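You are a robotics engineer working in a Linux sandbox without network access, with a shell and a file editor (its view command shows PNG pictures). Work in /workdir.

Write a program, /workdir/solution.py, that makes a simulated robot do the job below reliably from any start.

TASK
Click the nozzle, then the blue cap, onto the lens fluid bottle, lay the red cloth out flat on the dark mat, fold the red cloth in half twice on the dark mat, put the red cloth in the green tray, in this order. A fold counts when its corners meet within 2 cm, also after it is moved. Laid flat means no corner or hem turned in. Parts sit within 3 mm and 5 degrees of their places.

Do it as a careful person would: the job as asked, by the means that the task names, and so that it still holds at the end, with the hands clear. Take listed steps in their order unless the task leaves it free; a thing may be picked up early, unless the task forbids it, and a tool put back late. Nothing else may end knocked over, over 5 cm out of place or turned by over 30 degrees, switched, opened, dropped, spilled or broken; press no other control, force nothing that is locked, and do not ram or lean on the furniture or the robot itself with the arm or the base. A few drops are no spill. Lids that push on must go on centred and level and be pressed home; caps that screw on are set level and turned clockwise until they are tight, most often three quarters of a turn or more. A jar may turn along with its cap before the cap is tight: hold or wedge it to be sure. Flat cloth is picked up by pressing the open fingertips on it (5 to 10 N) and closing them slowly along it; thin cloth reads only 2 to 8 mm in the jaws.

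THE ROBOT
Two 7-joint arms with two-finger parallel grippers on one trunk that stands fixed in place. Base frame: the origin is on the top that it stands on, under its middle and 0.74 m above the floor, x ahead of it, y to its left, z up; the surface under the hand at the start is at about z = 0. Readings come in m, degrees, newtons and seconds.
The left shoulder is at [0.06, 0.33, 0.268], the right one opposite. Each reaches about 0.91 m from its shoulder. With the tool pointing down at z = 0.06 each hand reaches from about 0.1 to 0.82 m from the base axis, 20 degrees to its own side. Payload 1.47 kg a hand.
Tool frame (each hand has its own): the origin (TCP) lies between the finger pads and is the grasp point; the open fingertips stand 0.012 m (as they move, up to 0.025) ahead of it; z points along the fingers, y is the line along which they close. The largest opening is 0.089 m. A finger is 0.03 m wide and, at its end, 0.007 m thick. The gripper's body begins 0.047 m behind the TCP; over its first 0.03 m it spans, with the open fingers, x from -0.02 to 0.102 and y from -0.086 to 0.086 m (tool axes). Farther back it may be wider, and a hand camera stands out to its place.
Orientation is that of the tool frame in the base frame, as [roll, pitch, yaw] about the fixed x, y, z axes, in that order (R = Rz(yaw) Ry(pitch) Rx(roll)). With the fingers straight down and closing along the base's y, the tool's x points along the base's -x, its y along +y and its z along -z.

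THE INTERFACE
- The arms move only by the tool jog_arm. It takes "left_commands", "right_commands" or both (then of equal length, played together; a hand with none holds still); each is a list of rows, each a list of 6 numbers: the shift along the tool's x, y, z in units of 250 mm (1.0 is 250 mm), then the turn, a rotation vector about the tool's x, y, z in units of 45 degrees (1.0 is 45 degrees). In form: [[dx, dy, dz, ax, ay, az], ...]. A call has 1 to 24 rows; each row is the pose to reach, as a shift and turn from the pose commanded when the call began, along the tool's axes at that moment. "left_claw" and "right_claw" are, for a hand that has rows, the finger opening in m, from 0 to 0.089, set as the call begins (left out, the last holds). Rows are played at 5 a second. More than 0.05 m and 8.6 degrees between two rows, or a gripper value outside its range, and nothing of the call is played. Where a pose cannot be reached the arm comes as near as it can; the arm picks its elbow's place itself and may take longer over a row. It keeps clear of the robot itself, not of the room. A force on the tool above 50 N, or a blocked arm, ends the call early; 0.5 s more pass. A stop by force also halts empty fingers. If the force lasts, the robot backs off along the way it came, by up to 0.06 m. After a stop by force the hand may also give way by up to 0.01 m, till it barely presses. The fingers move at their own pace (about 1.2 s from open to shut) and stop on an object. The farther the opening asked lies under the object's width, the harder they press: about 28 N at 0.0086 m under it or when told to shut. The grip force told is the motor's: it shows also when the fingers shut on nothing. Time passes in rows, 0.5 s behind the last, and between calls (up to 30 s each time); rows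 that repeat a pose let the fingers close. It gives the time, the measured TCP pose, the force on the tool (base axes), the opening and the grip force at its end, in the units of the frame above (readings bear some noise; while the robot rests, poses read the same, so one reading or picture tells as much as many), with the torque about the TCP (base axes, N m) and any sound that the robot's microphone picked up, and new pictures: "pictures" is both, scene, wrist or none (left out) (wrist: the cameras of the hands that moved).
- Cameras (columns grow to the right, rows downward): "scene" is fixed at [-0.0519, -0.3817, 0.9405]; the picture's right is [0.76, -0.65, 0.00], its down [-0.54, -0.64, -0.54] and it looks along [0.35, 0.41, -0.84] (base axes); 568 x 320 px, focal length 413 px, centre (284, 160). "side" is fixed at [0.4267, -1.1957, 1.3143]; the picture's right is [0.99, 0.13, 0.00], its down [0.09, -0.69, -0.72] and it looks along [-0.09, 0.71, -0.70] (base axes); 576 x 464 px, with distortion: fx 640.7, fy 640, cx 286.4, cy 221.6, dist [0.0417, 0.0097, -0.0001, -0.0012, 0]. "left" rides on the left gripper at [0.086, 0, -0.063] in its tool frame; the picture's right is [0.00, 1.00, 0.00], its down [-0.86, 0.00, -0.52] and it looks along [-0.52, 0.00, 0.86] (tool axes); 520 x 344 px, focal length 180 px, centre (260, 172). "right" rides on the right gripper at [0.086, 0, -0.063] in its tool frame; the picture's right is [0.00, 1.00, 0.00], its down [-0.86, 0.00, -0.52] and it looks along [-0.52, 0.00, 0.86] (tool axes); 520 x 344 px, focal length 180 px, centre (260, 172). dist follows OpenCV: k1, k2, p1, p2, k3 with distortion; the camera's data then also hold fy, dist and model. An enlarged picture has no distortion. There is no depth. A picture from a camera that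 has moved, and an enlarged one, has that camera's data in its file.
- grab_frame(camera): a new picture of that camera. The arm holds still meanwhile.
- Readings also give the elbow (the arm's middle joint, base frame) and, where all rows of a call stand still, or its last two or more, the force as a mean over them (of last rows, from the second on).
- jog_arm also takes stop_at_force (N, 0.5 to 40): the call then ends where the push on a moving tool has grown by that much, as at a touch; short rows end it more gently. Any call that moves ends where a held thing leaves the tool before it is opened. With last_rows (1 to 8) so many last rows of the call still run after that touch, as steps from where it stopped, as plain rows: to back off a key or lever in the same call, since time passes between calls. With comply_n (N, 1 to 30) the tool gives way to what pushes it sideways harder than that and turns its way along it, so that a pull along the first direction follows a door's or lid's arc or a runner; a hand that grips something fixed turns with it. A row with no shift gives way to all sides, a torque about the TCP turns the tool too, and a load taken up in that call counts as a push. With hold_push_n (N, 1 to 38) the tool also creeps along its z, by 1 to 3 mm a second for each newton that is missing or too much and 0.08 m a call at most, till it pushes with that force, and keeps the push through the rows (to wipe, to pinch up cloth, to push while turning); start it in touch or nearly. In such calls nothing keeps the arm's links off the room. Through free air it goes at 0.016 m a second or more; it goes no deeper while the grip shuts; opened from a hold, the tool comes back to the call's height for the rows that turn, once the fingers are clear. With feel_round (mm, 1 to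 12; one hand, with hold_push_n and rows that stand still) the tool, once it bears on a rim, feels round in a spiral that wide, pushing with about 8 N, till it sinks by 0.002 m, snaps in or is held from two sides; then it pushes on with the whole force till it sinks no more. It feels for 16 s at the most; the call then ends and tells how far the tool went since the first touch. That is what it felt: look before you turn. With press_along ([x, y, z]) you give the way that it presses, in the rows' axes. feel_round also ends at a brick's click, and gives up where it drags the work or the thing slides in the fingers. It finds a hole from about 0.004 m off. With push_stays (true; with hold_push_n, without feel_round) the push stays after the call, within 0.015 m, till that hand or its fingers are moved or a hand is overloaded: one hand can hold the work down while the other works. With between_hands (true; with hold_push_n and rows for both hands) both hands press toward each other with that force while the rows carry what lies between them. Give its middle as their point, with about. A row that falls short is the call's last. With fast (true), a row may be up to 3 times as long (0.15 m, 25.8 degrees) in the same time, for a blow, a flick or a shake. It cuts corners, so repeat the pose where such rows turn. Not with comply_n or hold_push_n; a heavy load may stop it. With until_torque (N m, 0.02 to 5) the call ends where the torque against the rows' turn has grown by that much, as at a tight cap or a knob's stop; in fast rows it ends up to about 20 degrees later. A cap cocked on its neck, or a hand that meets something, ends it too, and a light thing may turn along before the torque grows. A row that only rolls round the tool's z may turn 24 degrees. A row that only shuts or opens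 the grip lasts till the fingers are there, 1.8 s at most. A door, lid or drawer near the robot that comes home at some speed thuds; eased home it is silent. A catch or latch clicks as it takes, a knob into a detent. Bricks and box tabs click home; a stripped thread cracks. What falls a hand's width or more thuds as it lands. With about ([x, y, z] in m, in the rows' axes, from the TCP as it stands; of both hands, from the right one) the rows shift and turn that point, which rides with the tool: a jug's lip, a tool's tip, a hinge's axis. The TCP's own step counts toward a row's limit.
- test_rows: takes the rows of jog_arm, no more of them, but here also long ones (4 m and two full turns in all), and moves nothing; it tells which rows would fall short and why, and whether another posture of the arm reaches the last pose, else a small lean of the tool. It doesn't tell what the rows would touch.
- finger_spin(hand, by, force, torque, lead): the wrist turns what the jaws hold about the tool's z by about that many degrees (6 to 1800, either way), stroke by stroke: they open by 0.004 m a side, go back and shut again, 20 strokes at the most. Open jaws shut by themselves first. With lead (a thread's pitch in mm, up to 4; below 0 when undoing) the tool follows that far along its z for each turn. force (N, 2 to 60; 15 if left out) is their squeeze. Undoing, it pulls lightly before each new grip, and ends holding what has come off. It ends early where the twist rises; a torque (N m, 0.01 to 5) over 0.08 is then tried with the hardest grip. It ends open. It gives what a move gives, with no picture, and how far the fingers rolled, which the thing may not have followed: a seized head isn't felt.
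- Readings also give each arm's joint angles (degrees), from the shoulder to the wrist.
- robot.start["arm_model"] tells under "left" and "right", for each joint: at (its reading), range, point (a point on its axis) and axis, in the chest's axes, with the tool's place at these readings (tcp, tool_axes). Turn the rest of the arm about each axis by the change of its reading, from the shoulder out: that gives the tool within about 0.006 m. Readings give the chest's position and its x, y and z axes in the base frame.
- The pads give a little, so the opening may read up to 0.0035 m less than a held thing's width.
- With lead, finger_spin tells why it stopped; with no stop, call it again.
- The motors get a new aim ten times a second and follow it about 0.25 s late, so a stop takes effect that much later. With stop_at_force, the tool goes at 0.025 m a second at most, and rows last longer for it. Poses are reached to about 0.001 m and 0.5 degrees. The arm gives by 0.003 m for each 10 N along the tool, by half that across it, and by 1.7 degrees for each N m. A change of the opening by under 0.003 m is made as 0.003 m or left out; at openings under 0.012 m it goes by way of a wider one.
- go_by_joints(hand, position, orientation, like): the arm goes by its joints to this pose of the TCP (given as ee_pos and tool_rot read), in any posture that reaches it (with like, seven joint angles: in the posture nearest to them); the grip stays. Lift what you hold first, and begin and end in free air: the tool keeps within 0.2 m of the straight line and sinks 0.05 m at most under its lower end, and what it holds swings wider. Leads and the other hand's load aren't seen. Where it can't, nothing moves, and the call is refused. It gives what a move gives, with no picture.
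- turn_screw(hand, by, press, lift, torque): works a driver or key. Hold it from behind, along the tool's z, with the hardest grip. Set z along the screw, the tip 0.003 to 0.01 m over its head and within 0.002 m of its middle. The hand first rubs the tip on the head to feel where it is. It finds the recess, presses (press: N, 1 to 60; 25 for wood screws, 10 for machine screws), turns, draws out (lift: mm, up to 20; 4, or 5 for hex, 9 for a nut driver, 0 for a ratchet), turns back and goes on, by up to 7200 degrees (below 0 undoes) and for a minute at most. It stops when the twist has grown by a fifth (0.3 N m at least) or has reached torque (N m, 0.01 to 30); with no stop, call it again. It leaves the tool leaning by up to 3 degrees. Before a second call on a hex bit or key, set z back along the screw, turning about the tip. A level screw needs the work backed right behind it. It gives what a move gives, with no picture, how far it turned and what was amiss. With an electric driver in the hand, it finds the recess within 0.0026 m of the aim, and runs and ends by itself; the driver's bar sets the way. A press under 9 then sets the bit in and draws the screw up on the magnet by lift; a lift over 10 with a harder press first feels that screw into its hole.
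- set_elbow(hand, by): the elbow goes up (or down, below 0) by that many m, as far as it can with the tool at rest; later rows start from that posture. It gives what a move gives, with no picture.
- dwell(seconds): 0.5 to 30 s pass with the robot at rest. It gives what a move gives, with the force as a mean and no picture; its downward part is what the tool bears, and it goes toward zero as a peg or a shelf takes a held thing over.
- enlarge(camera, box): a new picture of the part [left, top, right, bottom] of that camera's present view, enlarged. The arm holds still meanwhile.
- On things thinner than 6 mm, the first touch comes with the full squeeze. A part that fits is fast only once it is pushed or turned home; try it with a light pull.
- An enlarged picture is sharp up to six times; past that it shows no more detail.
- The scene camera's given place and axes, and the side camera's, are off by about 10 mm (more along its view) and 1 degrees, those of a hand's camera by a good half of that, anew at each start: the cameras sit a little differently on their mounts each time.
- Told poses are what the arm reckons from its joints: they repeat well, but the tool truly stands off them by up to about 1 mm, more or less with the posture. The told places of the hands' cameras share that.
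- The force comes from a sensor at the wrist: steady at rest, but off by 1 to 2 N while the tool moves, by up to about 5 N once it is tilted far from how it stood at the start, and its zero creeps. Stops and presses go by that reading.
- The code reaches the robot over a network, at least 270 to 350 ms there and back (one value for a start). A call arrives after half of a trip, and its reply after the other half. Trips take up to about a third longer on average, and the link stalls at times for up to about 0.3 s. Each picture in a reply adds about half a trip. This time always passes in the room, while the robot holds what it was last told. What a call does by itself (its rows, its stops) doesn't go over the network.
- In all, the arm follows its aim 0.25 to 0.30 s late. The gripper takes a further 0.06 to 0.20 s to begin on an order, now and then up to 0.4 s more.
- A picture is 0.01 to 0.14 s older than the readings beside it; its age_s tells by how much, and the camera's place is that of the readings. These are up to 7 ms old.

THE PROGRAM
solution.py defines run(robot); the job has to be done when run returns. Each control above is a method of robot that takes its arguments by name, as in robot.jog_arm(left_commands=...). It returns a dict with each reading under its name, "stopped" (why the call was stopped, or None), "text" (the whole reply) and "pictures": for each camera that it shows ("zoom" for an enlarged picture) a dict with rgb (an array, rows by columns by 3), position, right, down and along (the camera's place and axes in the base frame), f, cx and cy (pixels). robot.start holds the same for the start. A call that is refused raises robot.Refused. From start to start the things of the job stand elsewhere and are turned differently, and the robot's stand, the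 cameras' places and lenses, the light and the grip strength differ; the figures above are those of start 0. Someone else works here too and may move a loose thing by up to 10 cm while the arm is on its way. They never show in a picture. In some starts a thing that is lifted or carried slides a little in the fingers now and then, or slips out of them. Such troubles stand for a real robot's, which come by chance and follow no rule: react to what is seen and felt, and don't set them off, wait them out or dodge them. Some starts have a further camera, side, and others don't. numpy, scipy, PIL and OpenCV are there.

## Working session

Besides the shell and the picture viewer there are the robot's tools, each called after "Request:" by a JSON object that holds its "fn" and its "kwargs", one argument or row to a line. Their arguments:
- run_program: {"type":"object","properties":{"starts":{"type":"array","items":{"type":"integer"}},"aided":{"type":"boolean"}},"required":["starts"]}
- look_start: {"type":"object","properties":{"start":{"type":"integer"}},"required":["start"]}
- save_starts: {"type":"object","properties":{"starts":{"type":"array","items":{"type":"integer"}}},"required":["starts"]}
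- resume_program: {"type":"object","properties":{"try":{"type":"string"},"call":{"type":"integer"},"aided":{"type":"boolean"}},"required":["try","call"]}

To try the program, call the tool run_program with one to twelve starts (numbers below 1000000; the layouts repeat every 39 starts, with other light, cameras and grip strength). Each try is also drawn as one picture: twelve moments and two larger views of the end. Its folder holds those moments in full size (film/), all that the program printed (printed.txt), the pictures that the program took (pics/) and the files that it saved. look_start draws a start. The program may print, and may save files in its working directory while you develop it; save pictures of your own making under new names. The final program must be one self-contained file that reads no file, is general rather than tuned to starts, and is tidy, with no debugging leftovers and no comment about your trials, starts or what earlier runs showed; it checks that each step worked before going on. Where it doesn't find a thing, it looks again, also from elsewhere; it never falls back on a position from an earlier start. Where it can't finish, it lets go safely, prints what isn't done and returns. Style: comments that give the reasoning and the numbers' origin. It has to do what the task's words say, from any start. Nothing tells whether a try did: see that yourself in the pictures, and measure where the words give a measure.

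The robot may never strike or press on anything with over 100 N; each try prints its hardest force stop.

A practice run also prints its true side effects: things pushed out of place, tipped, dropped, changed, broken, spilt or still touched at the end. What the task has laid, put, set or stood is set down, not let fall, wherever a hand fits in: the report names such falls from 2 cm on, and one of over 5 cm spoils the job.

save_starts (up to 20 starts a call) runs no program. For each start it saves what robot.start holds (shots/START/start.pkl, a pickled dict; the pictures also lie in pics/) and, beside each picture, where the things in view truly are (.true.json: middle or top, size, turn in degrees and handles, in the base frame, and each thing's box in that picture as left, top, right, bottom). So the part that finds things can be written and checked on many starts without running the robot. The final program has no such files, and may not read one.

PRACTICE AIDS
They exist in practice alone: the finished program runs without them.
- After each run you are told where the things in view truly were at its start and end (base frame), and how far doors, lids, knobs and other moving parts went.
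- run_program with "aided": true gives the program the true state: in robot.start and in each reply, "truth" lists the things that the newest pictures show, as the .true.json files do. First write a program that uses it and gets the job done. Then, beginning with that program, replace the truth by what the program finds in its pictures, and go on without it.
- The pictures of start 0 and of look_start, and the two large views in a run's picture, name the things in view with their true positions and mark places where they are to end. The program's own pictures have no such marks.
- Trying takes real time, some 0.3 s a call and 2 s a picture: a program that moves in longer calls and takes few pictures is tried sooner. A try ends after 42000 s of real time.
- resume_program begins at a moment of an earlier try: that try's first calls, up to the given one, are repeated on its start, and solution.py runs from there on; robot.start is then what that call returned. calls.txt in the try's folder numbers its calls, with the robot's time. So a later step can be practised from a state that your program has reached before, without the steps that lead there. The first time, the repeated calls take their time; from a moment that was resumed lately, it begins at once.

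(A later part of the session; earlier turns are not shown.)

Request:
{"fn": "run_program", "kwargs": {
  "starts": [200,203,206,209,212,215,218,221,224,227,230,233]
}}

```text
start 200: the program ran to its end; ended at 928 s after 719 calls; force stops 0; side effects: none; picture: runs/118_start200/film.png
truly, at the start (base frame, m): lens fluid bottle middle [0.129, 0.038, 0.037], turned -63.0 degrees; white dropper nozzle middle [0.327, -0.136, 0.014], turned 64.0 degrees; blue dropper cap middle [0.128, -0.04, 0.01], turned -149.0 degrees; red cloth middle [0.27, -0.279, 0.014], its own corners [[0.184, -0.219, 0.001], [0.226, -0.3, 0.001], [0.275, -0.408, 0.001], [0.384, -0.327, 0.001]], 28% lying open; dark mat top [0.405, 0.18, 0.0], turned 90.0 degrees; cloth tray top [0.523, -0.09, 0.004], turned -84.0 degrees; green tray middle [0.523, -0.09, 0.011], turned -84.0 degrees
truly, at the end (base frame, m): lens fluid bottle middle [0.129, 0.035, 0.037], turned -62.0 degrees; white dropper nozzle middle [0.129, 0.035, 0.08], turned 117.0 degrees; blue dropper cap middle [0.399, -0.12, 0.012], turned -47.0 degrees; red cloth middle [0.27, -0.279, 0.014], its own corners [[0.184, -0.219, 0.001], [0.226, -0.3, 0.001], [0.275, -0.408, 0.001], [0.384, -0.327, 0.001]], 28% lying open; dark mat top [0.405, 0.18, 0.0], turned 90.0 degrees; cloth tray top [0.523, -0.09, 0.004], turned -84.0 degrees; folded green t-shirt middle [0.305, 0.551, 0.03], turned -89.0 degrees; folded orange t-shirt middle [0.311, 0.557, 0.01], turned -91.0 degrees; pegged wooden platter middle [0.305, -0.62, 0.019], turned -90.0 degrees; nylon glide ring middle [0.12, -0.545, 0.006], turned 90.0 degrees; small yellow t-shirt middle [0.588, 0.57, 0.035], its own corners (two of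 the hem, then the upper outer ends) [[0.491, 0.549, 0.002], [0.581, 0.535, 0.001], [0.66, 0.5, 0.001], [0.554, 0.668, 0.001]], the middle of its top edge [0.686, 0.609, 0.008], 23% lying open; brass collar middle [0.12, -0.635, 0.004], turned 90.0 degrees
Stopped: the blue cap would not click onto the bottle. Not done: click the blue cap on; lay the cloth out flat; fold the cloth twice; put the cloth in the tray.

start 203: the program ran to its end; ended at 1614 s after 787 calls; force stops 0; side effects: none; picture: runs/118_start203/film.png
truly, at the start (base frame, m): lens fluid bottle middle [0.139, -0.046, 0.037], turned -142.0 degrees; white dropper nozzle middle [0.319, -0.095, 0.014], turned 142.0 degrees; blue dropper cap middle [0.101, -0.147, 0.01], turned -180.0 degrees; red cloth middle [0.303, -0.299, 0.016], its own corners [[0.217, -0.235, 0.01], [0.269, -0.281, 0.001], [0.283, -0.427, 0.001], [0.428, -0.292, 0.001]], 31% lying open; dark mat top [0.405, 0.18, 0.0], turned 90.0 degrees; cloth tray top [0.548, -0.123, 0.004], turned -74.0 degrees; green tray middle [0.548, -0.123, 0.011], turned -74.0 degrees
truly, at the end (base frame, m): lens fluid bottle middle [0.144, -0.048, 0.037], turned -140.0 degrees; white dropper nozzle middle [0.144, -0.048, 0.08], turned 178.0 degrees; blue dropper cap middle [0.144, -0.048, 0.088], turned 29.0 degrees; red cloth middle [0.553, -0.109, 0.008], its own corners [[0.469, -0.063, 0.005], [0.469, -0.062, 0.006], [0.469, -0.054, 0.01], [0.476, -0.049, 0.016]], 26% lying open; dark mat top [0.405, 0.18, 0.0], turned 90.0 degrees; cloth tray top [0.548, -0.123, 0.004], turned -74.0 degrees; folded green t-shirt middle [0.305, 0.551, 0.03], turned -89.0 degrees; folded orange t-shirt middle [0.311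, 0.557, 0.01], turned -91.0 degrees; pegged wooden platter middle [0.305, -0.62, 0.019], turned -90.0 degrees; nylon glide ring middle [0.12, -0.545, 0.006], turned 90.0 degrees; small yellow t-shirt middle [0.588, 0.57, 0.035], its own corners (two of the hem, then the upper outer ends) [[0.491, 0.549, 0.002], [0.581, 0.535, 0.001], [0.66, 0.5, 0.001], [0.554, 0.668, 0.001]], the middle of its top edge [0.686, 0.609, 0.008], 23% lying open; brass collar middle [0.12, -0.635, 0.004], turned 90.0 degrees; green tray middle [0.548, -0.123, 0.011], turned -74.0 degrees
Trying again: the packet has slipped on its way to the tray

start 206: the program ran to its end; ended at 780 s after 387 calls; force stops 0; side effects: none; picture: runs/118_start206/film.png
truly, at the start (base frame, m): lens fluid bottle middle [0.405, -0.056, 0.037], turned -34.0 degrees; white dropper nozzle middle [0.264, -0.058, 0.014], turned -105.0 degrees; blue dropper cap middle [0.316, -0.09, 0.01], turned 132.0 degrees; red cloth middle [0.303, -0.249, 0.016], its own corners [[0.217, -0.185, 0.01], [0.269, -0.231, 0.001], [0.283, -0.377, 0.001], [0.428, -0.242, 0.001]], 31% lying open; dark mat top [0.405, 0.23, 0.0], turned 90.0 degrees; cloth tray top [0.576, -0.104, 0.004], turned -89.0 degrees; pegged wooden platter middle [0.305, -0.57, 0.019], turned -90.0 degrees; green tray middle [0.576, -0.104, 0.011], turned -89.0 degrees; window handle middle [0.779, -0.494, 0.537], turned to 0.0 degrees (shut 0.0, open 90.0)
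truly, at the end (base frame, m): lens fluid bottle middle [0.404, -0.057, 0.037], turned -35.0 degrees; white dropper nozzle middle [0.404, -0.057, 0.08], turned -180.0 degrees; blue dropper cap middle [0.404, -0.057, 0.088], turned 7.0 degrees; red cloth middle [0.585, -0.089, 0.007], its own corners [[0.533, -0.003, 0.007], [0.529, -0.009, 0.008], [0.527, -0.012, 0.005], [0.533, -0.004, 0.005]], 27% lying open; dark mat top [0.405, 0.23, 0.0], turned 90.0 degrees; cloth tray top [0.576, -0.104, 0.004], turned -89.0 degrees; folded green t-shirt middle [0.305, 0.601, 0.03], turned -89.0 degrees; folded orange t-shirt middle [0.311, 0.606, 0.01], turned -91.0 degrees; pegged wooden platter middle [0.305, -0.57, 0.019], turned -90.0 degrees; nylon glide ring middle [0.12, -0.495, 0.006], turned 90.0 degrees; small yellow t-shirt middle [0.589, 0.62, 0.035], its own corners (two of the hem, then the upper outer ends) [[0.491, 0.598, 0.002], [0.581, 0.584, 0.001], [0.66, 0.549, 0.001], [0.554, 0.718, 0.001]], the middle of its top edge [0.686, 0.659, 0.008], 23% lying open; brass collar middle [0.12, -0.585, 0.004], turned 90.0 degrees
truly, parts that move: window handle turns from 0 (shut) to 90 (open) degrees: 0 at the start, 0 to 0 on the way, 0 at the end

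start 209: the program ran to its end; ended at 723 s after 399 calls; force stops 0; side effects: none; picture: runs/118_start209/film.png
truly, at the start (base frame, m): lens fluid bottle middle [0.359, -0.193, 0.037], turned 107.0 degrees; white dropper nozzle middle [0.349, -0.125, 0.014], turned 120.0 degrees; blue dropper cap middle [0.094, -0.091, 0.01], turned 68.0 degrees; red cloth middle [0.303, -0.299, 0.016], its own corners [[0.217, -0.235, 0.01], [0.269, -0.281, 0.001], [0.283, -0.427, 0.001], [0.428, -0.292, 0.001]], 31% lying open; dark mat top [0.405, 0.18, 0.0], turned 90.0 degrees; cloth tray top [0.564, -0.127, 0.004], turned -91.0 degrees; green tray middle [0.564, -0.127, 0.011], turned -91.0 degrees; pegged wooden platter middle [0.305, -0.62, 0.019], turned -90.0 degrees
truly, at the end (base frame, m): lens fluid bottle middle [0.356, -0.192, 0.037], turned 109.0 degrees; white dropper nozzle middle [0.356, -0.192, 0.08], turned 71.0 degrees; blue dropper cap middle [0.356, -0.192, 0.088], turned 21.0 degrees; red cloth middle [0.577, -0.111, 0.007], its own corners [[0.517, -0.031, 0.005], [0.513, -0.031, 0.009], [0.509, -0.04, 0.008], [0.514, -0.04, 0.005]], 27% lying open; dark mat top [0.405, 0.18, 0.0], turned 90.0 degrees; cloth tray top [0.564, -0.127, 0.004], turned -91.0 degrees; folded green t-shirt middle [0.305, 0.551, 0.03], turned -89.0 degrees; folded orange t-shirt middle [0.311, 0.557, 0.01], turned -91.0 degrees; pegged wooden platter middle [0.305, -0.62, 0.019], turned -90.0 degrees; nylon glide ring middle [0.12, -0.545, 0.006], turned 90.0 degrees; small yellow t-shirt middle [0.588, 0.57, 0.035], its own corners (two of the hem, then the upper outer ends) [[0.491, 0.549, 0.002], [0.581, 0.535, 0.001], [0.66, 0.5,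 0.001], [0.554, 0.668, 0.001]], the middle of its top edge [0.686, 0.609, 0.008], 23% lying open; brass collar middle [0.12, -0.635, 0.004], turned 90.0 degrees

start 212: the program ran to its end; ended at 1007 s after 519 calls; force stops 0; side effects: none; picture: runs/118_start212/film.png
truly, at the start (base frame, m): lens fluid bottle middle [0.287, -0.046, 0.037], turned -83.0 degrees; white dropper nozzle middle [0.144, -0.125, 0.014], turned 7.0 degrees; blue dropper cap middle [0.267, -0.127, 0.01], turned 111.0 degrees; red cloth middle [0.223, -0.238, 0.018], its own corners [[0.154, -0.159, 0.003], [0.141, -0.24, 0.001], [0.199, -0.38, 0.001], [0.337, -0.26, 0.002]], 30% lying open; dark mat top [0.355, 0.23, 0.0], turned 90.0 degrees; cloth tray top [0.506, -0.099, 0.004], turned -64.0 degrees; green tray middle [0.506, -0.099, 0.011], turned -64.0 degrees
truly, at the end (base frame, m): lens fluid bottle middle [0.288, -0.047, 0.037], turned -79.0 degrees; white dropper nozzle middle [0.288, -0.047, 0.08], turned -50.0 degrees; blue dropper cap middle [0.288, -0.047, 0.088], turned -88.0 degrees; red cloth middle [0.509, -0.088, 0.007], its own corners [[0.492, 0.007, 0.011], [0.498, 0.007, 0.005], [0.509, 0.009, 0.005], [0.501, 0.013, 0.013]], 28% lying open; dark mat top [0.355, 0.23, 0.0], turned 90.0 degrees; cloth tray top [0.506, -0.099, 0.004], turned -64.0 degrees; folded green t-shirt middle [0.255, 0.601, 0.03], turned -89.0 degrees; folded orange t-shirt middle [0.261, 0.607, 0.01], turned -91.0 degrees; pegged wooden platter middle [0.255, -0.57, 0.019], turned -90.0 degrees; small yellow t-shirt middle [0.538, 0.62, 0.035], its own corners (two of the hem, then the upper outer ends) [[0.441, 0.599, 0.002], [0.531, 0.585, 0.001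], [0.61, 0.549, 0.001], [0.504, 0.718, 0.001]], the middle of its top edge [0.636, 0.659, 0.008], 23% lying open; nylon glide ring middle [0.07, -0.495, 0.006], turned 90.0 degrees; green tray middle [0.506, -0.099, 0.011], turned -64.0 degrees; brass collar middle [0.07, -0.585, 0.004], turned 90.0 degrees

start 215: the program ran to its end; ended at 673 s after 366 calls; force stops 0; side effects: none; picture: runs/118_start215/film.png
truly, at the start (base frame, m): lens fluid bottle middle [0.197, -0.103, 0.037], turned -117.0 degrees; white dropper nozzle middle [0.064, 0.121, 0.014], turned 164.0 degrees; blue dropper cap middle [0.327, -0.097, 0.01], turned -135.0 degrees; red cloth middle [0.253, -0.249, 0.016], its own corners [[0.167, -0.185, 0.01], [0.219, -0.231, 0.001], [0.233, -0.377, 0.001], [0.378, -0.242, 0.001]], 31% lying open; dark mat top [0.355, 0.23, 0.0], turned 90.0 degrees; cloth tray top [0.495, -0.1, 0.004], turned -78.0 degrees; green tray middle [0.495, -0.1, 0.011], turned -78.0 degrees
truly, at the end (base frame, m): lens fluid bottle middle [0.192, -0.103, 0.037], turned -119.0 degrees; white dropper nozzle middle [0.192, -0.103, 0.08], turned 123.0 degrees; blue dropper cap middle [0.192, -0.103, 0.088], turned -100.0 degrees; red cloth middle [0.501, -0.08, 0.007], its own corners [[0.424, -0.012, 0.005], [0.424, -0.019, 0.007], [0.423, -0.025, 0.005], [0.426, -0.016, 0.005]], 26% lying open; dark mat top [0.355, 0.23, 0.0], turned 90.0 degrees; cloth tray top [0.495, -0.1, 0.004], turned -78.0 degrees; folded green t-shirt middle [0.255, 0.601, 0.03], turned -89.0 degrees; folded orange t-shirt middle [0.261, 0.607, 0.01], turned -91.0 degrees; pegged wooden platter middle [0.255, -0.57, 0.019], turned -90.0 degrees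; small yellow t-shirt middle [0.538, 0.62, 0.035], its own corners (two of the hem, then the upper outer ends) [[0.441, 0.599, 0.002], [0.531, 0.585, 0.001], [0.61, 0.549, 0.001], [0.504, 0.718, 0.001]], the middle of its top edge [0.636, 0.659, 0.008], 23% lying open; nylon glide ring middle [0.07, -0.495, 0.006], turned 90.0 degrees; green tray middle [0.495, -0.1, 0.011], turned -78.0 degrees; brass collar middle [0.07, -0.585, 0.004], turned 90.0 degrees

start 218: the program ran to its end; ended at 640 s after 353 calls; force stops 0; side effects: none; picture: runs/118_start218/film.png
truly, at the start (base frame, m): lens fluid bottle middle [0.256, -0.204, 0.037], turned -105.0 degrees; white dropper nozzle middle [0.064, -0.095, 0.014], turned 48.0 degrees; blue dropper cap middle [0.098, -0.164, 0.01], turned -107.0 degrees; red cloth middle [0.302, -0.399, 0.016], its own corners [[0.217, -0.335, 0.01], [0.269, -0.381, 0.001], [0.283, -0.527, 0.001], [0.417, -0.387, 0.001]], 30% lying open; dark mat top [0.405, 0.08, 0.0], turned 90.0 degrees; cloth tray top [0.528, -0.346, 0.004], turned -90.0 degrees; green tray middle [0.528, -0.346, 0.011], turned -90.0 degrees; pegged wooden platter middle [0.305, -0.72, 0.019], turned -90.0 degrees; nylon glide ring middle [0.12, -0.645, 0.006], turned 90.0 degrees
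truly, at the end (base frame, m): lens fluid bottle middle [0.256, -0.209, 0.037], turned -106.0 degrees; white dropper nozzle middle [0.256, -0.209, 0.081], turned 90.0 degrees; blue dropper cap middle [0.256, -0.209, 0.089], turned -153.0 degrees; red cloth middle [0.527, -0.333, 0.007], its own corners [[0.448, -0.272, 0.005], [0.456, -0.266, 0.012], [0.459, -0.257, 0.011], [0.457, -0.267, 0.014]], 27% lying open; dark mat top [0.405, 0.08, 0.0], turned 90.0 degrees; cloth tray top [0.528, -0.346, 0.004], turned -90.0 degrees; folded green t-shirt middle [0.305, 0.451, 0.03], turned -89.0 degrees; folded orange t-shirt middle [0.311, 0.457, 0.01], turned -91.0 degrees; green tray middle [0.528, -0.346, 0.011], turned -90.0 degrees; small yellow t-shirt middle [0.588, 0.47, 0.035], its own corners (two of the hem, then the upper outer ends) [[0.491, 0.449, 0.002], [0.581, 0.435, 0.001], [0.66, 0.4, 0.001], [0.554, 0.568, 0.001]], the middle of its top edge [0.686, 0.509, 0.008], 23% lying open; nylon glide ring middle [0.12, -0.645, 0.006], turned 90.0 degrees; pegged wooden platter middle [0.305, -0.72, 0.019], turned -90.0 degrees

start 221: the program ran to its end; ended at 676 s after 358 calls; force stops 0; side effects: none; picture: runs/118_start221/film.png
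truly, at the start (base frame, m): lens fluid bottle middle [0.131, -0.023, 0.037], turned 113.0 degrees; white dropper nozzle middle [0.32, -0.08, 0.014], turned 135.0 degrees; blue dropper cap middle [0.187, -0.176, 0.01], turned 23.0 degrees; red cloth middle [0.303, -0.299, 0.016], its own corners [[0.217, -0.235, 0.01], [0.269, -0.281, 0.001], [0.283, -0.427, 0.001], [0.428, -0.292, 0.001]], 31% lying open; dark mat top [0.405, 0.18, 0.0], turned 90.0 degrees; cloth tray top [0.537, -0.179, 0.004], turned -77.0 degrees; green tray middle [0.537, -0.179, 0.011], turned -77.0 degrees; pegged wooden platter middle [0.305, -0.62, 0.019], turned -90.0 degrees; window handle middle [0.779, -0.544, 0.537], turned to 0.0 degrees (shut 0.0, open 90.0)
truly, at the end (base frame, m): lens fluid bottle middle [0.131, -0.024, 0.037], turned 109.0 degrees; white dropper nozzle middle [0.131, -0.024, 0.08], turned 135.0 degrees; blue dropper cap middle [0.131, -0.024, 0.088], turned 26.0 degrees; red cloth middle [0.54, -0.162, 0.007], its own corners [[0.461, -0.105, 0.006], [0.457, -0.109, 0.01], [0.453, -0.109, 0.012], [0.458, -0.117, 0.005]], 27% lying open; dark mat top [0.405, 0.18, 0.0], turned 90.0 degrees; cloth tray top [0.537, -0.179, 0.004], turned -77.0 degrees; folded green t-shirt middle [0.305, 0.551, 0.03], turned -89.0 degrees; folded orange t-shirt middle [0.311, 0.556, 0.01], turned -91.0 degrees; pegged wooden platter middle [0.305, -0.62, 0.019], turned -90.0 degrees; nylon glide ring middle [0.12, -0.545, 0.006], turned 90.0 degrees; small yellow t-shirt middle [0.589, 0.57, 0.035], its own corners (two of the hem, then the upper outer ends) [[0.491, 0.548, 0.002], [0.581, 0.534, 0.001], [0.66, 0.499, 0.001], [0.554, 0.668, 0.001]], the middle of its top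 edge [0.686, 0.609, 0.008], 23% lying open; green tray middle [0.537, -0.179, 0.011], turned -77.0 degrees; brass collar middle [0.12, -0.635, 0.004], turned 90.0 degrees
truly, parts that move: window handle turns from 0 (shut) to 90 (open) degrees: 0 at the start, 0 to 0 on the way, 0 at the end

start 224: the program crashed; ended at 750 s after 416 calls; force stops 0; side effects: none; picture: runs/118_start224/film.png
truly, at the start (base frame, m): lens fluid bottle middle [0.087, -0.147, 0.037], turned -125.0 degrees; white dropper nozzle middle [0.325, -0.24, 0.014], turned -11.0 degrees; blue dropper cap middle [0.072, -0.045, 0.01], turned 172.0 degrees; red cloth middle [0.272, -0.414, 0.017], its own corners [[0.195, -0.323, 0.001], [0.213, -0.411, 0.001], [0.256, -0.542, 0.001], [0.413, -0.415, 0.001]], 33% lying open; dark mat top [0.405, 0.08, 0.0], turned 90.0 degrees; cloth tray top [0.539, -0.22, 0.004], turned -111.0 degrees; pegged wooden platter middle [0.305, -0.72, 0.019], turned -90.0 degrees; green tray middle [0.539, -0.22, 0.011], turned -111.0 degrees; nylon glide ring middle [0.12, -0.645, 0.006], turned 90.0 degrees
truly, at the end (base frame, m): lens fluid bottle middle [0.082, -0.153, 0.037], turned -130.0 degrees; white dropper nozzle middle [0.082, -0.153, 0.081], turned -5.0 degrees; blue dropper cap middle [0.082, -0.152, 0.089], turned 29.0 degrees; red cloth middle [0.41, 0.038, 0.005], its own corners [[0.408, -0.04, 0.001], [0.441, -0.055, 0.007], [0.458, -0.051, 0.006], [0.451, -0.051, 0.001]], 27% lying open; dark mat top [0.405, 0.08, 0.0], turned 90.0 degrees; cloth tray top [0.539, -0.22, 0.004], turned -111.0 degrees; folded green t-shirt middle [0.305, 0.451, 0.03], turned -89.0 degrees; folded orange t-shirt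 middle [0.311, 0.456, 0.01], turned -91.0 degrees; green tray middle [0.539, -0.22, 0.011], turned -111.0 degrees; small yellow t-shirt middle [0.589, 0.47, 0.035], its own corners (two of the hem, then the upper outer ends) [[0.491, 0.448, 0.002], [0.581, 0.434, 0.001], [0.66, 0.399, 0.001], [0.554, 0.568, 0.001]], the middle of its top edge [0.686, 0.509, 0.008], 23% lying open; nylon glide ring middle [0.12, -0.645, 0.006], turned 90.0 degrees; pegged wooden platter middle [0.305, -0.72, 0.019], turned -90.0 degrees
Stopped: the left hand can't rise. Not done: fold the cloth twice; put the cloth in the tray.
Traceback (most recent call last):
  File "solution.py", line 2520, in run
    clear_hands(bench)
    ~~~~~~~~~~~^^^^^^^
  File "solution.py", line 2500, in clear_hands
    bench.park(hand)
    ~~~~~~~~~~^^^^^^
  File "solution.py", line 949, in park
    self.go(hand, self.parking[hand])
    ~~~~~~~^^^^^^^^^^^^^^^^^^^^^^^^^^
  File "solution.py", line 913, in go
    self.work_free(hand)
    ~~~~~~~~~~~~~~^^^^^^
  File "solution.py", line 932, in work_free
    raise Failed(f"the {hand} hand can't rise")
<run_path>.Failed: the left hand can't rise

start 227: the program ran to its end; ended at 2324 s after 1143 calls; force stops 0; side effects: none; picture: runs/118_start227/film.png
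truly, at the start (base frame, m): lens fluid bottle middle [0.325, -0.105, 0.037], turned 75.0 degrees; white dropper nozzle middle [0.085, -0.093, 0.014], turned 83.0 degrees; blue dropper cap middle [0.314, -0.189, 0.01], turned -108.0 degrees; red cloth middle [0.303, -0.299, 0.016], its own corners [[0.217, -0.235, 0.01], [0.269, -0.281, 0.001], [0.283, -0.427, 0.001], [0.428, -0.292, 0.001]], 31% lying open; dark mat top [0.405, 0.18, 0.0], turned 90.0 degrees; cloth tray top [0.538, -0.159, 0.004], turned -99.0 degrees; green tray middle [0.538, -0.159, 0.011], turned -99.0 degrees
truly, at the end (base frame, m): lens fluid bottle middle [0.324, -0.11, 0.037], turned 77.0 degrees; white dropper nozzle middle [0.324, -0.11, 0.08], turned 121.0 degrees; blue dropper cap middle [0.324, -0.11, 0.088], turned -93.0 degrees; red cloth middle [0.455, 0.181, 0.003], its own corners [[0.577, 0.029, 0.001], [0.598, 0.313, 0.001], [0.33, 0.335, 0.006], [0.365, 0.097, 0.004]], 86% lying open; dark mat top [0.405, 0.18, 0.0], turned 90.0 degrees; cloth tray top [0.538, -0.159, 0.004], turned -99.0 degrees; folded green t-shirt middle [0.305, 0.551, 0.03], turned -89.0 degrees; folded orange t-shirt middle [0.311, 0.557, 0.01], turned -91.0 degrees; pegged wooden platter middle [0.305, -0.62, 0.019], turned -90.0 degrees; nylon glide ring middle [0.12, -0.545, 0.006], turned 90.0 degrees; small yellow t-shirt middle [0.588, 0.57, 0.035], its own corners (two of the hem, then the upper outer ends) [[0.491, 0.549, 0.002], [0.581, 0.535, 0.001], [0.66, 0.5, 0.001], [0.554, 0.668, 0.001]], the middle of its top edge [0.686, 0.609, 0.008], 23% lying open; green tray middle [0.538, -0.159, 0.011], turned -99.0 degrees; brass collar middle [0.12, -0.635, 0.004], turned 90.0 degrees
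Stopped: the cloth would not lie flat. Not done: lay the cloth out flat; fold the cloth twice; put the cloth in the tray.

start 230: the program ran to its end; ended at 652 s after 340 calls; force stops 0; side effects: none; picture: runs/118_start230/film.png
truly, at the start (base frame, m): lens fluid bottle middle [0.37, -0.113, 0.037], turned -103.0 degrees; white dropper nozzle middle [0.28, -0.042, 0.014], turned -37.0 degrees; blue dropper cap middle [0.242, -0.115, 0.01], turned -2.0 degrees; red cloth middle [0.271, -0.26, 0.018], its own corners [[0.191, -0.195, 0.001], [0.169, -0.27, 0.001], [0.256, -0.396, 0.001], [0.376, -0.234, 0.001]], 31% lying open; dark mat top [0.405, 0.23, 0.0], turned 90.0 degrees; cloth tray top [0.572, -0.104, 0.004], turned -72.0 degrees; green tray middle [0.572, -0.104, 0.011], turned -72.0 degrees; pegged wooden platter middle [0.305, -0.57, 0.019], turned -90.0 degrees
truly, at the end (base frame, m): lens fluid bottle middle [0.369, -0.117, 0.037], turned -105.0 degrees; white dropper nozzle middle [0.369, -0.117, 0.081], turned -96.0 degrees; blue dropper cap middle [0.369, -0.117, 0.089], turned -38.0 degrees; red cloth middle [0.578, -0.089, 0.007], its own corners [[0.509, -0.024, 0.006], [0.513, -0.016, 0.009], [0.515, -0.014, 0.009], [0.509, -0.019, 0.009]], 26% lying open; dark mat top [0.405, 0.23, 0.0], turned 90.0 degrees; cloth tray top [0.572, -0.104, 0.004], turned -72.0 degrees; folded green t-shirt middle [0.305, 0.601, 0.03], turned -89.0 degrees; folded orange t-shirt middle [0.311, 0.607, 0.01], turned -91.0 degrees; pegged wooden platter middle [0.305, -0.57, 0.019], turned -90.0 degrees; nylon glide ring middle [0.12, -0.495, 0.006], turned 90.0 degrees; small yellow t-shirt middle [0.588, 0.62,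 0.035], its own corners (two of the hem, then the upper outer ends) [[0.491, 0.599, 0.002], [0.581, 0.585, 0.001], [0.66, 0.55, 0.001], [0.554, 0.718, 0.001]], the middle of its top edge [0.686, 0.659, 0.008], 23% lying open; brass collar middle [0.12, -0.585, 0.004], turned 90.0 degrees

start 233: the program ran to its end; ended at 2339 s after 1186 calls; force stops 0; side effects: none; picture: runs/118_start233/film.png
truly, at the start (base frame, m): lens fluid bottle middle [0.168, -0.115, 0.037], turned -144.0 degrees; white dropper nozzle middle [0.365, -0.062, 0.014], turned -147.0 degrees; blue dropper cap middle [0.271, -0.108, 0.01], turned -80.0 degrees; red cloth middle [0.303, -0.249, 0.016], its own corners [[0.217, -0.185, 0.01], [0.269, -0.231, 0.001], [0.283, -0.377, 0.001], [0.428, -0.242, 0.001]], 31% lying open; dark mat top [0.405, 0.23, 0.0], turned 90.0 degrees; cloth tray top [0.586, -0.086, 0.004], turned -80.0 degrees; green tray middle [0.586, -0.086, 0.011], turned -80.0 degrees
truly, at the end (base frame, m): lens fluid bottle middle [0.163, -0.114, 0.037], turned -146.0 degrees; white dropper nozzle middle [0.163, -0.114, 0.08], turned -128.0 degrees; blue dropper cap middle [0.163, -0.114, 0.088], turned -74.0 degrees; red cloth middle [0.449, 0.257, 0.003], its own corners [[0.587, 0.349, 0.004], [0.308, 0.404, 0.001], [0.312, 0.112, 0.001], [0.595, 0.12, 0.001]], 89% lying open; dark mat top [0.405, 0.23, 0.0], turned 90.0 degrees; cloth tray top [0.586, -0.086, 0.004], turned -80.0 degrees; folded green t-shirt middle [0.305, 0.601, 0.03], turned -89.0 degrees; folded orange t-shirt middle [0.311, 0.607, 0.01], turned -91.0 degrees; pegged wooden platter middle [0.305, -0.57, 0.019], turned -90.0 degrees; nylon glide ring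 middle [0.12, -0.495, 0.006], turned 90.0 degrees; small yellow t-shirt middle [0.588, 0.62, 0.035], its own corners (two of the hem, then the upper outer ends) [[0.491, 0.599, 0.002], [0.581, 0.585, 0.001], [0.66, 0.55, 0.001], [0.554, 0.718, 0.001]], the middle of its top edge [0.686, 0.659, 0.008], 23% lying open; brass collar middle [0.12, -0.585, 0.004], turned 90.0 degrees
Trying again: the second fold is askew
Stopped: the cloth would not lie flat. Not done: lay the cloth out flat; fold the cloth twice; put the cloth in the tray.
```

```bash
cd /workdir; cat dev/assemble.py; sed -n 60,146p dev/bench.py; ls runs/118_start200 runs/118_start200/pics | head -30; ls runs/118_start200/pics | wc -l
```

```text
def leaning(point, yaw, lean, in_tool=(0, 0, 0.021)):
    """The pose, its fingers leant toward the camera's side, that brings a point of the tool to `point`.

    The usual point lies between the pads, 4 mm behind the fingertips.
    """
    pose = Pose(point, point[2], yaw, heading(yaw) * lean)
    p = pose.p - pose.R @ in_tool
    return pose.but(xy=p, z=p[2])


class Assembler:
    """Clicks the nozzle and the cap onto the bottle, with the right hand."""

    HAND = "right"
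    LEANS = (0, -10, 10, -16, 16, -22, -28)     # close to its shoulder the arm can't point straight down
    FLATTEST = 68                               # leant further, the wrist would meet the table
    JAWS = 0.045                                # leaves 9 mm to each side of a part
    # Heights of a part's foot on the bottle: where it first bears, and where it sits once it has clicked.
    BEARS, SEAT = {NOZZLE: 0.073, CAP: 0.080}, {NOZZLE: 0.066, CAP: 0.078}

    def __init__(self, bench):
        self.bench, self.room = bench, bench.room
        self.bottle, self.loose = BOTTLE, [NOZZLE, CAP]
        self.axes = {part.name: UP for part in (BOTTLE, NOZZLE, CAP)}
        self.heap, self.snaps, self.blocked = np.zeros((0, 4)), 0, []

    def zoom(self, picture, part, foot, spare):
        """An enlarged picture of the place of a part."""
        reach = part.radius + spare
        box = np.asarray(foot) + list(itertools.product((-reach, reach), (-reach, reach), (0, part.height)))
        return self.bench.close_up(self.HAND, picture, box, 0)

    def recognise(self, part, picture, xy):
        """Look closely for a part near xy; if it is there, note its place and its axis."""
        if not picture.shows(picture.project((*xy, 0)), 10):
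            return False
        close = self.zoom(picture, part, (*xy, 0), 0.018)
        sight = part.find(close, xy, 0.012)
        saw(self, part, "find", close, sight)  #DEV
        # The white bottle shows less of an edge than the small parts, in glare or against its own shadow.
        if sight.share < (0.8 if part in self.loose else 0.58):
            return False
        axis, waist = sight.axis, sight.foot + part.rim / 2 * sight.axis
        if part is CAP:
            # Its outline is the same either way round; only an end that faces the camera tells.
            facing = axis @ unit(close.position - waist)
            if abs(facing) > 0.35:
                axis = axis * np.sign(facing) * (-1 if part.is_open(close, waist, axis * np.sign(facing)) else 1)
            elif axis @ self.axes[part.name] < 0:
                axis = -axis
        self.room.things[part.name], self.axes[part.name] = waist[:2], axis
        return True

    def locate(self, part):
        """Find a part from high over the table, from one viewpoint after another."""
        last = [self.room.things[part.name]] if part.name in self.room.things else []
        views = [xy + (0.04, 0.02) for xy in last] + [(0.27, -0.1), (0.19, -0.17), (0.2, 0.06), (0.42, -0.2),
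                                                      (0.3, -0.33), (0.42, 0.1), (0.35, 0.25), (0.27, -0.1)]
        for count, xy in enumerate(views):
            picture = self.bench.look(self.HAND, xy, 0.36, arm_azimuth(self.HAND, xy) - 15 * (count % 3))
            for spot in ([] if count else last) + spot_part(picture, part, self.room.mat)[:3]:
                if self.recognise(part, picture, spot):
                    return self.note_cloth(picture, spot)
        raise Failed(f"the {part.name} is nowhere in sight")

    def note_cloth(self, picture, around):
        """Cover the crumpled cloth near a place with balls; it lies up to 55 mm high."""
        shape, balls = find_cloth(picture, self.room.mat, around, 0.2, 0.003, 0.015), []
        if shape is not None:
            for xy in shape.plan.place(np.argwhere(shape.mask[::3, ::3])[:, ::-1] * 3):
                radius = np.clip(shape.depth(xy), 0.002, 0.028)
                balls.append([*xy, radius, radius])
        self.heap = np.reshape(balls, (-1, 4))

    def clearance(self, pose, spared):
        """The least room that the arm has at this pose and over it, with all but one part in its way."""
        things = [self.room.rim(), self.heap]
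        for part in [self.bottle, *self.loose]:
            if part is not spared:
                things.append(post(self.room.things[part.name], part.height, part.radius))
        pads = np.array(list(itertools.product((-0.008, 0.008), np.array([-1, 1]) * (self.JAWS / 2 + 0.005), (0.016, 0.0, -0.02))))
        fingers = np.c_[pose.p + pads @ pose.R.T, 0.008 + 0.2 * (0.016 - pads[:, 2])]
        return min(self.room.arm_room(self.HAND, pose), self.room.arm_room(self.HAND, pose.but(z=0.16)),
                   gap(np.vstack([fingers, body(self.HAND, pose)[1:]]), np.vstack(things)))

    def stance(self, point, lean, spared, turns=range(-150, 151, 10), **how):
        """(room, pose) for the turn of the wrist that leaves the most room at a point."""
        poses = [leaning(point, arm_azimuth(self.HAND, point) + turn, lean, **how) for turn in turns]
        rooms = [min(self.clearance(pose, spared), 0.02) - abs(turn) / 20000
                 - 0.01 * sum(dist(pose.xy, bad.xy) < 0.03 and abs(pose.yaw - bad.yaw) < 25 for bad in self.blocked)
                 for pose, turn in zip(poses, turns)]
        return max(rooms), poses[int(np.argmax(rooms))]

    def plan(self, part):
        """Poses for the part's place on the table and on the bottle; their lean is the same, so it stays upright."""
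        options = []
        for lean in self.LEANS:
            # The fingertips stay 5 to 8 mm over the part's foot, clear of what it goes onto.
            z = (0.009 if part is NOZZLE else 0.012) + abs(lean) / 8000
            (a, grip), (b, seat) = (self.stance((*self.room.things[thing.name], foot + z), lean, thing)
                                    for thing, foot in ((part, 0), (self.bottle, self.BEARS[part])))
            options.append((min(a, b, 0.006) - abs(lean) / 10000, grip, seat))
            if options[-1][0] > 0.005:
                break
        room, grip, seat = max(options, key=lambda option: option[0])
        LOG("PLAN %.3f" % room, grip.p, round(grip.yaw), grip.lean, seat.p, round(seat.yaw))  #DEV
        return grip, seat

    def centre_on(self, part, pose, z):
        """Hover over a part until it is seen twice at the same place; returns the pose shifted onto it, or None.

        The camera then stands alike to every part, so what error its mount still has cancels out.
        """
        axis = self.axes[part.name]
        for count in range(4):
            known = self.room.things[part.name]
            self.bench.move({self.HAND: pose.but(z=z)}, speed=0.15, rest=2)
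            if not self.recognise(part, self.bench.picture(self.HAND), known) or self.axes[part.name] @ axis < 0.96:
                return None
            shift = self.room.things[part.name] - known
            pose = pose.but(xy=pose.xy + shift)
            if count and np.linalg.norm(shift) < 0.0015:
                return pose
        return None

    def settle(self, pose):
        """Go to a pose, and take out the millimetre by which the arm may miss it."""
        bench = self.bench
        if bench.move({self.HAND: pose}, speed=0.1, rest=2, stop_at_force=8):
            bench.shift([self.HAND], pose.xy - bench.measured(self.HAND).xy, rest=1)
            return True
        self.blocked.append(pose)
        return False

    def holds(self, part):
        return abs(self.bench.opening(self.HAND) - 2 * part.radius + 0.001) < 0.004

    def let_go(self):
        self.bench.stay([self.HAND], claw=self.JAWS)
        self.bench.move({self.HAND: self.bench.aim[self.HAND].but(z=0.165)}, speed=0.12)

    def grasp(self, part, grip):
        """Close the jaws on a part on the table; returns the pose in which that was done, or None."""
        self.bench.go(self.HAND, grip.but(z=CLEAR))
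        self.bench.stay([self.HAND], claw=self.JAWS)
        centred = self.centre_on(part, grip, 0.13)
        if centred is None:
            # Something may hide the part from this side; the next try looks from another.
            self.blocked += [grip.but(yaw=grip.yaw + turn) for turn in (-45, 0, 45)]
        elif self.settle(centred):
            self.bench.stay([self.HAND], claw=0.0)
            if self.holds(part):
                return centred
        return self.let_go()

    def put_down(self, pose):
        """Carry what is held over to this pose, lower it till it touches, and let go."""
        bench = self.bench
        bench.move({self.HAND: [bench.aim[self.HAND].but(z=0.16), pose.but(z=0.16)]}, speed=0.15)
        if bench.move({self.HAND: pose.but(z=pose.z + 0.012)}, stop_at_force=6):
            bench.move({self.HAND: pose.but(z=pose.z - 0.01)}, speed=0.008, stop_at_force=3)
        self.let_go()

    def stand_up(self, part):
        """Take a fallen part across its axis, tip it toward upright, and set it down on the empty mat. True if taken.

        The hand can tip it by some 95 degrees, and within 35 of upright it drops onto its foot. So a cap
        that is upside down is first laid on its side, and a part in a tight place is only moved.
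        """
        xy, axis = self.room.things[part.name], self.axes[part.name]
        tilt = np.degrees(np.arccos(axis[2]))
        needed, options = 90 if tilt > 170 else tilt, []
        for way in range(0, 360, 30) if tilt > 170 else (0, 180):
            for lean in range(-25, 26, 5):
                # The lower corner of the fingertips comes to 2 mm over the table.
                z = 0.002 + 0.0035 + (0.011 + 0.008 * (lean < 0)) * np.sin(np.radians(abs(lean)))
                grip = leaning((*xy, max(z, 0.009)), wrist_yaw(self.HAND, xy, azimuth(axis) + way), lean, (-0.004, 0, 0.0215))
                turn = min(needed, self.FLATTEST - lean)
                turn = turn if needed - turn < 35 and (way == 0 or tilt > 170) else 0
                options.append((min(self.clearance(grip, part), 0.002) + (turn - abs(lean) / 2) / 20000, grip, lean + turn, turn))
        room, grip, lean, turn = max(options, key=lambda option: option[0])
        # Leant this far, the hand has to point across the arm's way, or the wrist would sink to the table.
        places = self.room.mat.middle + list(itertools.product((0.06, 0.0), (-0.15, -0.08, 0)))
        spare, down = max((self.stance((*place, 0.012), lean, part, (-110, -90, -70, 70, 90, 110)) for place in places),
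                          key=lambda option: option[0])
        LOG("STAND", round(tilt), room, grip.p, round(grip.yaw), lean, turn, spare, down.p, round(down.yaw))  #DEV
        if self.grasp(part, grip) is None:
            return False
        over = down.but(z=0.16, lean=(0, 0))
        self.bench.move({self.HAND: [grip.but(z=0.16), within_reach(self.HAND, over)]}, speed=0.15)
        if self.holds(part):
            self.put_down(down)
            self.room.things[part.name] = (down.p + down.R @ (0, 0, 0.021))[:2]
            self.axes[part.name] = down.R @ grip.R.T @ axis
        check(self, "stood")  #DEV
        self.bench.move({self.HAND: within_reach(self.HAND, self.bench.aim[self.HAND].but(z=CLEAR, lean=(0, 0)))})
        return True

    def held_at(self, part, foot_in_tool, depths=(0,)):
        """Where in the tool's frame the camera sees the held part's foot."""
        pose = self.bench.measured(self.HAND)
        expected = pose.p + pose.R @ foot_in_tool
        close = self.zoom(self.bench.picture(self.HAND), part, expected, 0.008)
        ray = unit(expected - close.position)
        sight = max((part.match(close, expected + ray * depth, 0.008) for depth in depths), key=lambda sight: sight.score)
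        saw(self, part, "held", close, sight)  #DEV
        return pose.R.T @ (sight.foot - pose.p)

    def bear_on(self, pose, slack):
        """Lower the hand till it meets something; returns how far over the pose's height that is."""
        bench = self.bench
        if self.settle(pose.but(z=pose.z + 0.02)):
            aim = bench.aim[self.HAND]
            # The touch alone makes the arm sag outward by 0.7 mm.
            aim = aim.but(xy=aim.xy - 0.0007 * heading(arm_azimuth(self.HAND, aim.xy)))
            bench.move({self.HAND: aim.but(z=pose.z - slack)}, speed=0.012, stop_at_force=3)
            bench.aim[self.HAND] = aim.but(z=bench.aim[self.HAND].z)
        return bench.aim[self.HAND].z - pose.z

    def push(self, most, travel):
        """Push straight down in small steps, till a snap, a force or a travel is reached; then ease off.

        Under load the arm sags outward by 0.17 mm a newton, which would tip the part and drag the bottle.
        So each step aims inward by what is to come, and by what the last one has shown.
        """
        bench, hand, step = self.bench, self.HAND, 0.0012
        first, aim, snaps = bench.measured(hand), bench.aim[hand], bench.snaps
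        unloaded, zero, progress = aim, bench.force(hand), []
        for _ in range(40):
            now, force = bench.measured(hand), bench.force(hand) - zero
            # Each step brings its travel or 2 N more; if four bring neither, the arm is at the end of a joint.
            progress.append((first.z - now.z) / step + force[2] / 2)
            stalled = len(progress) > 5 and progress[-1] < progress[-5] + 1
            if bench.snaps > snaps or force[2] > most or now.z < first.z - travel or stalled:
                break
            # Sideways it gives by half as much.
            sag = now.xy - 0.00015 * force[:2] - first.xy
            aim = aim.but(xy=aim.xy - sag - heading(arm_azimuth(hand, aim.xy)) * 0.5 * step, z=aim.z - step)
            if not bench.play({hand: [aim]}):
                break
        lowest = bench.measured(hand).z
        bench.play({hand: [unloaded.but(z=lowest + 0.0003)] * 2})
        bench.aim[hand] = bench.measured(hand)
        return lowest

    def put_on(self, part, grip, seat):
        """Take the part from the table and push it onto the bottle. True if it was left there."""
        grip = self.grasp(part, grip)
        if grip is None:
            return False
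        # The jaws have centred the part between them, so where it is seen sideways is the camera's error.
        # That near, its error in depth shows too.
        seen = self.held_at(part, grip.R.T @ ((*self.room.things[part.name], 0) - grip.p), np.arange(-2, 3) * 0.003)
        high = seat.z + 0.05
        self.bench.move({self.HAND: [grip.but(z=high), seat.but(z=high)]}, speed=0.15)
        drop(self, part)  #DEV
        seat = self.centre_on(self.bottle, seat, high) if self.holds(part) else None
        if seat is not None and dist(self.held_at(part, seen), seen) < 0.0015:
            over = self.bear_on(seat.but(xy=seat.xy - seat.R[:2, 1] * seen[1]), 0.006)
            check(self, "bears %.4f" % over)  #DEV
            if self.holds(part) and -0.005 < over < 0.008:
                # Beyond some 25 N the part slides in the pads.
                self.push(22, over + 0.009)
                check(self, "pushed")  #DEV
                self.let_go()
                return True
        if self.holds(part):
            self.put_down(grip)
        else:
            self.let_go()
        return False

    def press_home(self, part):
        """Feel how far over its seat the part is; unless it has clicked home, press harder than any click needs.

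        On the nozzle the fingertips stand to both sides of the spout's step; on the cap they are shut.
        """
        bench, hand, xy = self.bench, self.HAND, self.room.things["bottle"]
        stances = ((*self.stance((*xy, self.BEARS[NOZZLE] + 0.009), lean, self.bottle), lean) for lean in self.LEANS)
        _, pose, lean = max(stances, key=lambda stance: min(stance[0], 0.006) - abs(stance[2]) / 10000)
        # A leaning hand presses with the lower corner of its fingertips.
        pose = leaning((*xy, self.SEAT[part] + part.profile[2, 0]), pose.yaw, lean, (-0.013 * np.sign(lean), 0, FINGERTIP))
        bench.move({hand: pose.but(z=0.165)}, speed=0.15, claw=self.JAWS)
        pose = self.centre_on(self.bottle.carrying(part, self.SEAT[part]), pose, 0.165)
        if pose is None:
            return None
        bench.stay([hand], claw=0.021 if part is NOZZLE else 0.0)
        over = self.bear_on(pose, 0.004)
        check(self, "top %.4f" % over)  #DEV
        if -0.0025 < over < 0.015 and (over > 0.0015 or bench.snaps == self.snaps):
            if part is NOZZLE:
                # Nearer to the step, the fingertips can't slide off the skirt's edge.
                bench.stay([hand], claw=0.0165)
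            over = self.push(39, over + 0.003) + 0.0007 - pose.z
            check(self, "pressed %.4f" % over)  #DEV
        self.let_go()
        return over

    def take_off(self, part, grip, seat):
        """Lift a jammed part off the bottle and put it back on the table. True if it came off."""
        bench, hand = self.bench, self.HAND
        seat = seat.but(xy=self.room.things["bottle"] - seat.R[:2, 2] * 0.021)
        bench.move({hand: seat.but(z=0.165)}, speed=0.15, rest=3)
        unloaded = bench.force(hand)[2]
        if self.settle(seat):
            bench.stay([hand], claw=0.0)
            bench.shift([hand], up=0.016, speed=0.03, rest=3)
            LOG("TAKEOFF", bench.force(hand)[2] - unloaded)  #DEV
            # The full bottle weighs about 1 N, a small part next to nothing.
            if self.holds(part) and bench.force(hand)[2] > unloaded - 0.5:
                self.put_down(grip)
                return True
            bench.shift([hand], up=-0.018, speed=0.008, stop_at_force=3)
        self.let_go()
        return False

    def secure(self, part, grip, seat):
        """Press the part till it has clicked and sits at its height. False if it is not on the bottle any more."""
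        for count in range(1, 10):
            over = self.press_home(part)
            if over is None:
                self.locate(self.bottle)
            elif over < -0.0025:
                return False
            elif over < 0.0025 and (self.bench.snaps > self.snaps or count >= 3):
                # Pressed three times with more than any click needs, it has clicked unheard.
                return True
            if count % 3 == 0 and (over is None or self.take_off(part, grip, seat)):
                return False
        raise Failed(f"the {part.name} is stuck on the bottle short of its seat")

    def fit(self, part):
        """Click one part onto the bottle."""
        for _ in range(20):
            for thing in (self.bottle, *self.loose[::-1]):
                self.locate(thing)
            if self.axes[part.name][2] < 0.9:
                # The view from near by may correct how the part lies, which asks for another grip.
                any(self.axes[part.name][2] > 0.9 or self.stand_up(part) for _ in range(3))
                continue
            self.snaps = self.bench.snaps
            poses = self.plan(part)
            if self.put_on(part, *poses) and self.secure(part, *poses):
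                self.bottle = self.bottle.carrying(part, self.SEAT[part])
                self.loose.remove(part)
                del self.room.things[part.name]
                return
        raise Failed(f"the {part.name} would not click onto the bottle")
        return dist(self.aim[hand].p, pose.p) < 0.015

    def work_free(self, hand):
        """Raise a hand that a joint at its end keeps down: going by its joints from there, it could sink onto the table."""
        for count in itertools.count():
            if self.aim[hand].z > CLEAR - 0.05:
                return
            if count == 4:
                raise Failed(f"the {hand} hand can't rise")
            pose = self.aim[hand]
            pose = pose.but(yaw=pose.yaw + np.clip(arm_azimuth(hand, pose.xy) - pose.yaw, -15, 15))
            self.move({hand: pose}, stop_at_force=10)
            self.note(self.robot.set_elbow(hand=hand, by=0.2))
            self.move({hand: within_reach(hand, pose.but(z=CLEAR, lean=(0, 0)))}, stop_at_force=10)

    def arc_room(self, hand, a, b):
        """Going by its joints, a hand swings round its shoulder; how far from the wall does it stay at the least?"""
        radius = max(arm_radius(hand, a.xy), arm_radius(hand, b.xy))
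        bearings = np.linspace(arm_azimuth(hand, a.xy), arm_azimuth(hand, b.xy), 9)
        poses = [a.toward(b, t).but(xy=SHOULDER[hand][:2] + radius * heading(bearing))
                 for t, bearing in zip(np.linspace(0, 1, 9), bearings)]
        return min(self.room.before_wall(body(hand, pose)[:9]) for pose in poses)

    def park(self, hand):
        if dist(self.aim[hand].p, self.parking[hand].p) > 0.01:
            self.go(hand, self.parking[hand])

    def picture(self, hand):
        """A new picture. The camera's told place strays from the told tool by a millimetre, so it is worked out anew."""
        data = self.note(self.robot.grab_frame(camera=hand))["pictures"][hand]
        pose = self.measured(hand)
        return Picture({**data, "position": pose.p + pose.R @ CAMERA_IN_TOOL}, self.mounts[hand])

    def close_up(self, hand, picture, points, border=8):
        """An enlarged picture of the part of the present view that holds these points."""
        pixels = picture.project(points)
        low = np.maximum(pixels.min(axis=0) - border, 0)
        high = np.minimum(pixels.max(axis=0) + border, picture.rgb.shape[1::-1])
        box = [int(edge) for edge in (*low, *high)]
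        data = self.robot.enlarge(camera=hand, box=box)["pictures"]["zoom"]
        return Picture({**data, "position": picture.data["position"]}, self.mounts[hand])

    def look(self, hand, xy, height, yaw):
        if self.room.mat is not None:
            # The walls behind the mat and to its left leave no room to look from farther out.
            xy = np.minimum(xy, self.room.mat.middle + (0.17, 0.25))
        # Nor can the arm fold up so far as to look down close by its shoulder.
        xy = xy + heading(arm_azimuth(hand, xy)) * max(0.2 - arm_radius(hand, xy), 0)
        self.park(OTHER[hand])
        self.go(hand, camera_over(hand, xy, height, yaw))
        return self.picture(hand)

    def survey(self):
        """Find the mat and the tray, and calibrate both hand cameras on the mat's edges."""
        self.park("left")
        views = []
        for aside in (0.0, -0.06, 0.06):
            for hand, (x, y), height, yaw in SURVEY:
                views.append((hand, self.look(hand, (x, y + aside), height, yaw).data))
            mat = find_mat([Picture(data) for _, data in views])
            if mat is not None:
                mounts, mat, error = calibrate(views, mat)
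                LOG("CALIB", error, mat.middle, mat.size, mounts)  #DEV
                if error < 0.6 and dist(mat.size, MAT_SIZE) < 0.015:
                    self.mounts, self.room.mat = mounts, mat
                    self.parking["left"] = Pose((0.26, max(0.48, mat.middle[1] + 0.36)), 0.28, 10)
                    return self.find_tray()
        raise Failed("the dark mat is nowhere in sight")

    def find_tray(self):
        """Look for the tray beside the mat, and measure it from straight above."""
        mat = self.room.mat
        around = mat.middle + (0.1, -0.35) if self.room.tray is None else self.room.tray.middle
        for turn in (0, 0, -30, 30, 0):
            tray = spot_tray(self.look("right", around, 0.42, turn), mat)
            if tray is None:
                around = around + (-0.06, turn / 200)
            elif dist(tray.middle, around) < 0.07 and np.abs(tray.size - TRAY_SIZE).max() < 0.012:
                self.room.tray = Rectangle(tray.middle, tray.yaw, (TRAY_SIZE, TRAY_SIZE))
                LOG("TRAY", tray.middle, tray.yaw, tray.size, tr(self, "green tray"))  #DEV
                return
            else:
                around = np.minimum(tray.middle, mat.middle + 0.2)
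        # With the cloth over its rim the tray can't be measured, and its last place stands.
        if self.room.tray is None:
            raise Failed("the green tray is nowhere in sight")

runs/118_start200:
calls.txt
film
film.png
pics
printed.txt
solution.py

runs/118_start200/pics:
000_left.json
000_left.png
000_right.json
000_right.png
000_scene.json
000_scene.png
000_side.json
000_side.png
004_right.json
004_right.png
006_right.json
006_right.png
009_right.json
009_right.png
013_left.json
013_left.png
015_left.json
015_left.png
018_left.json
018_left.png
022_right.json
492
```

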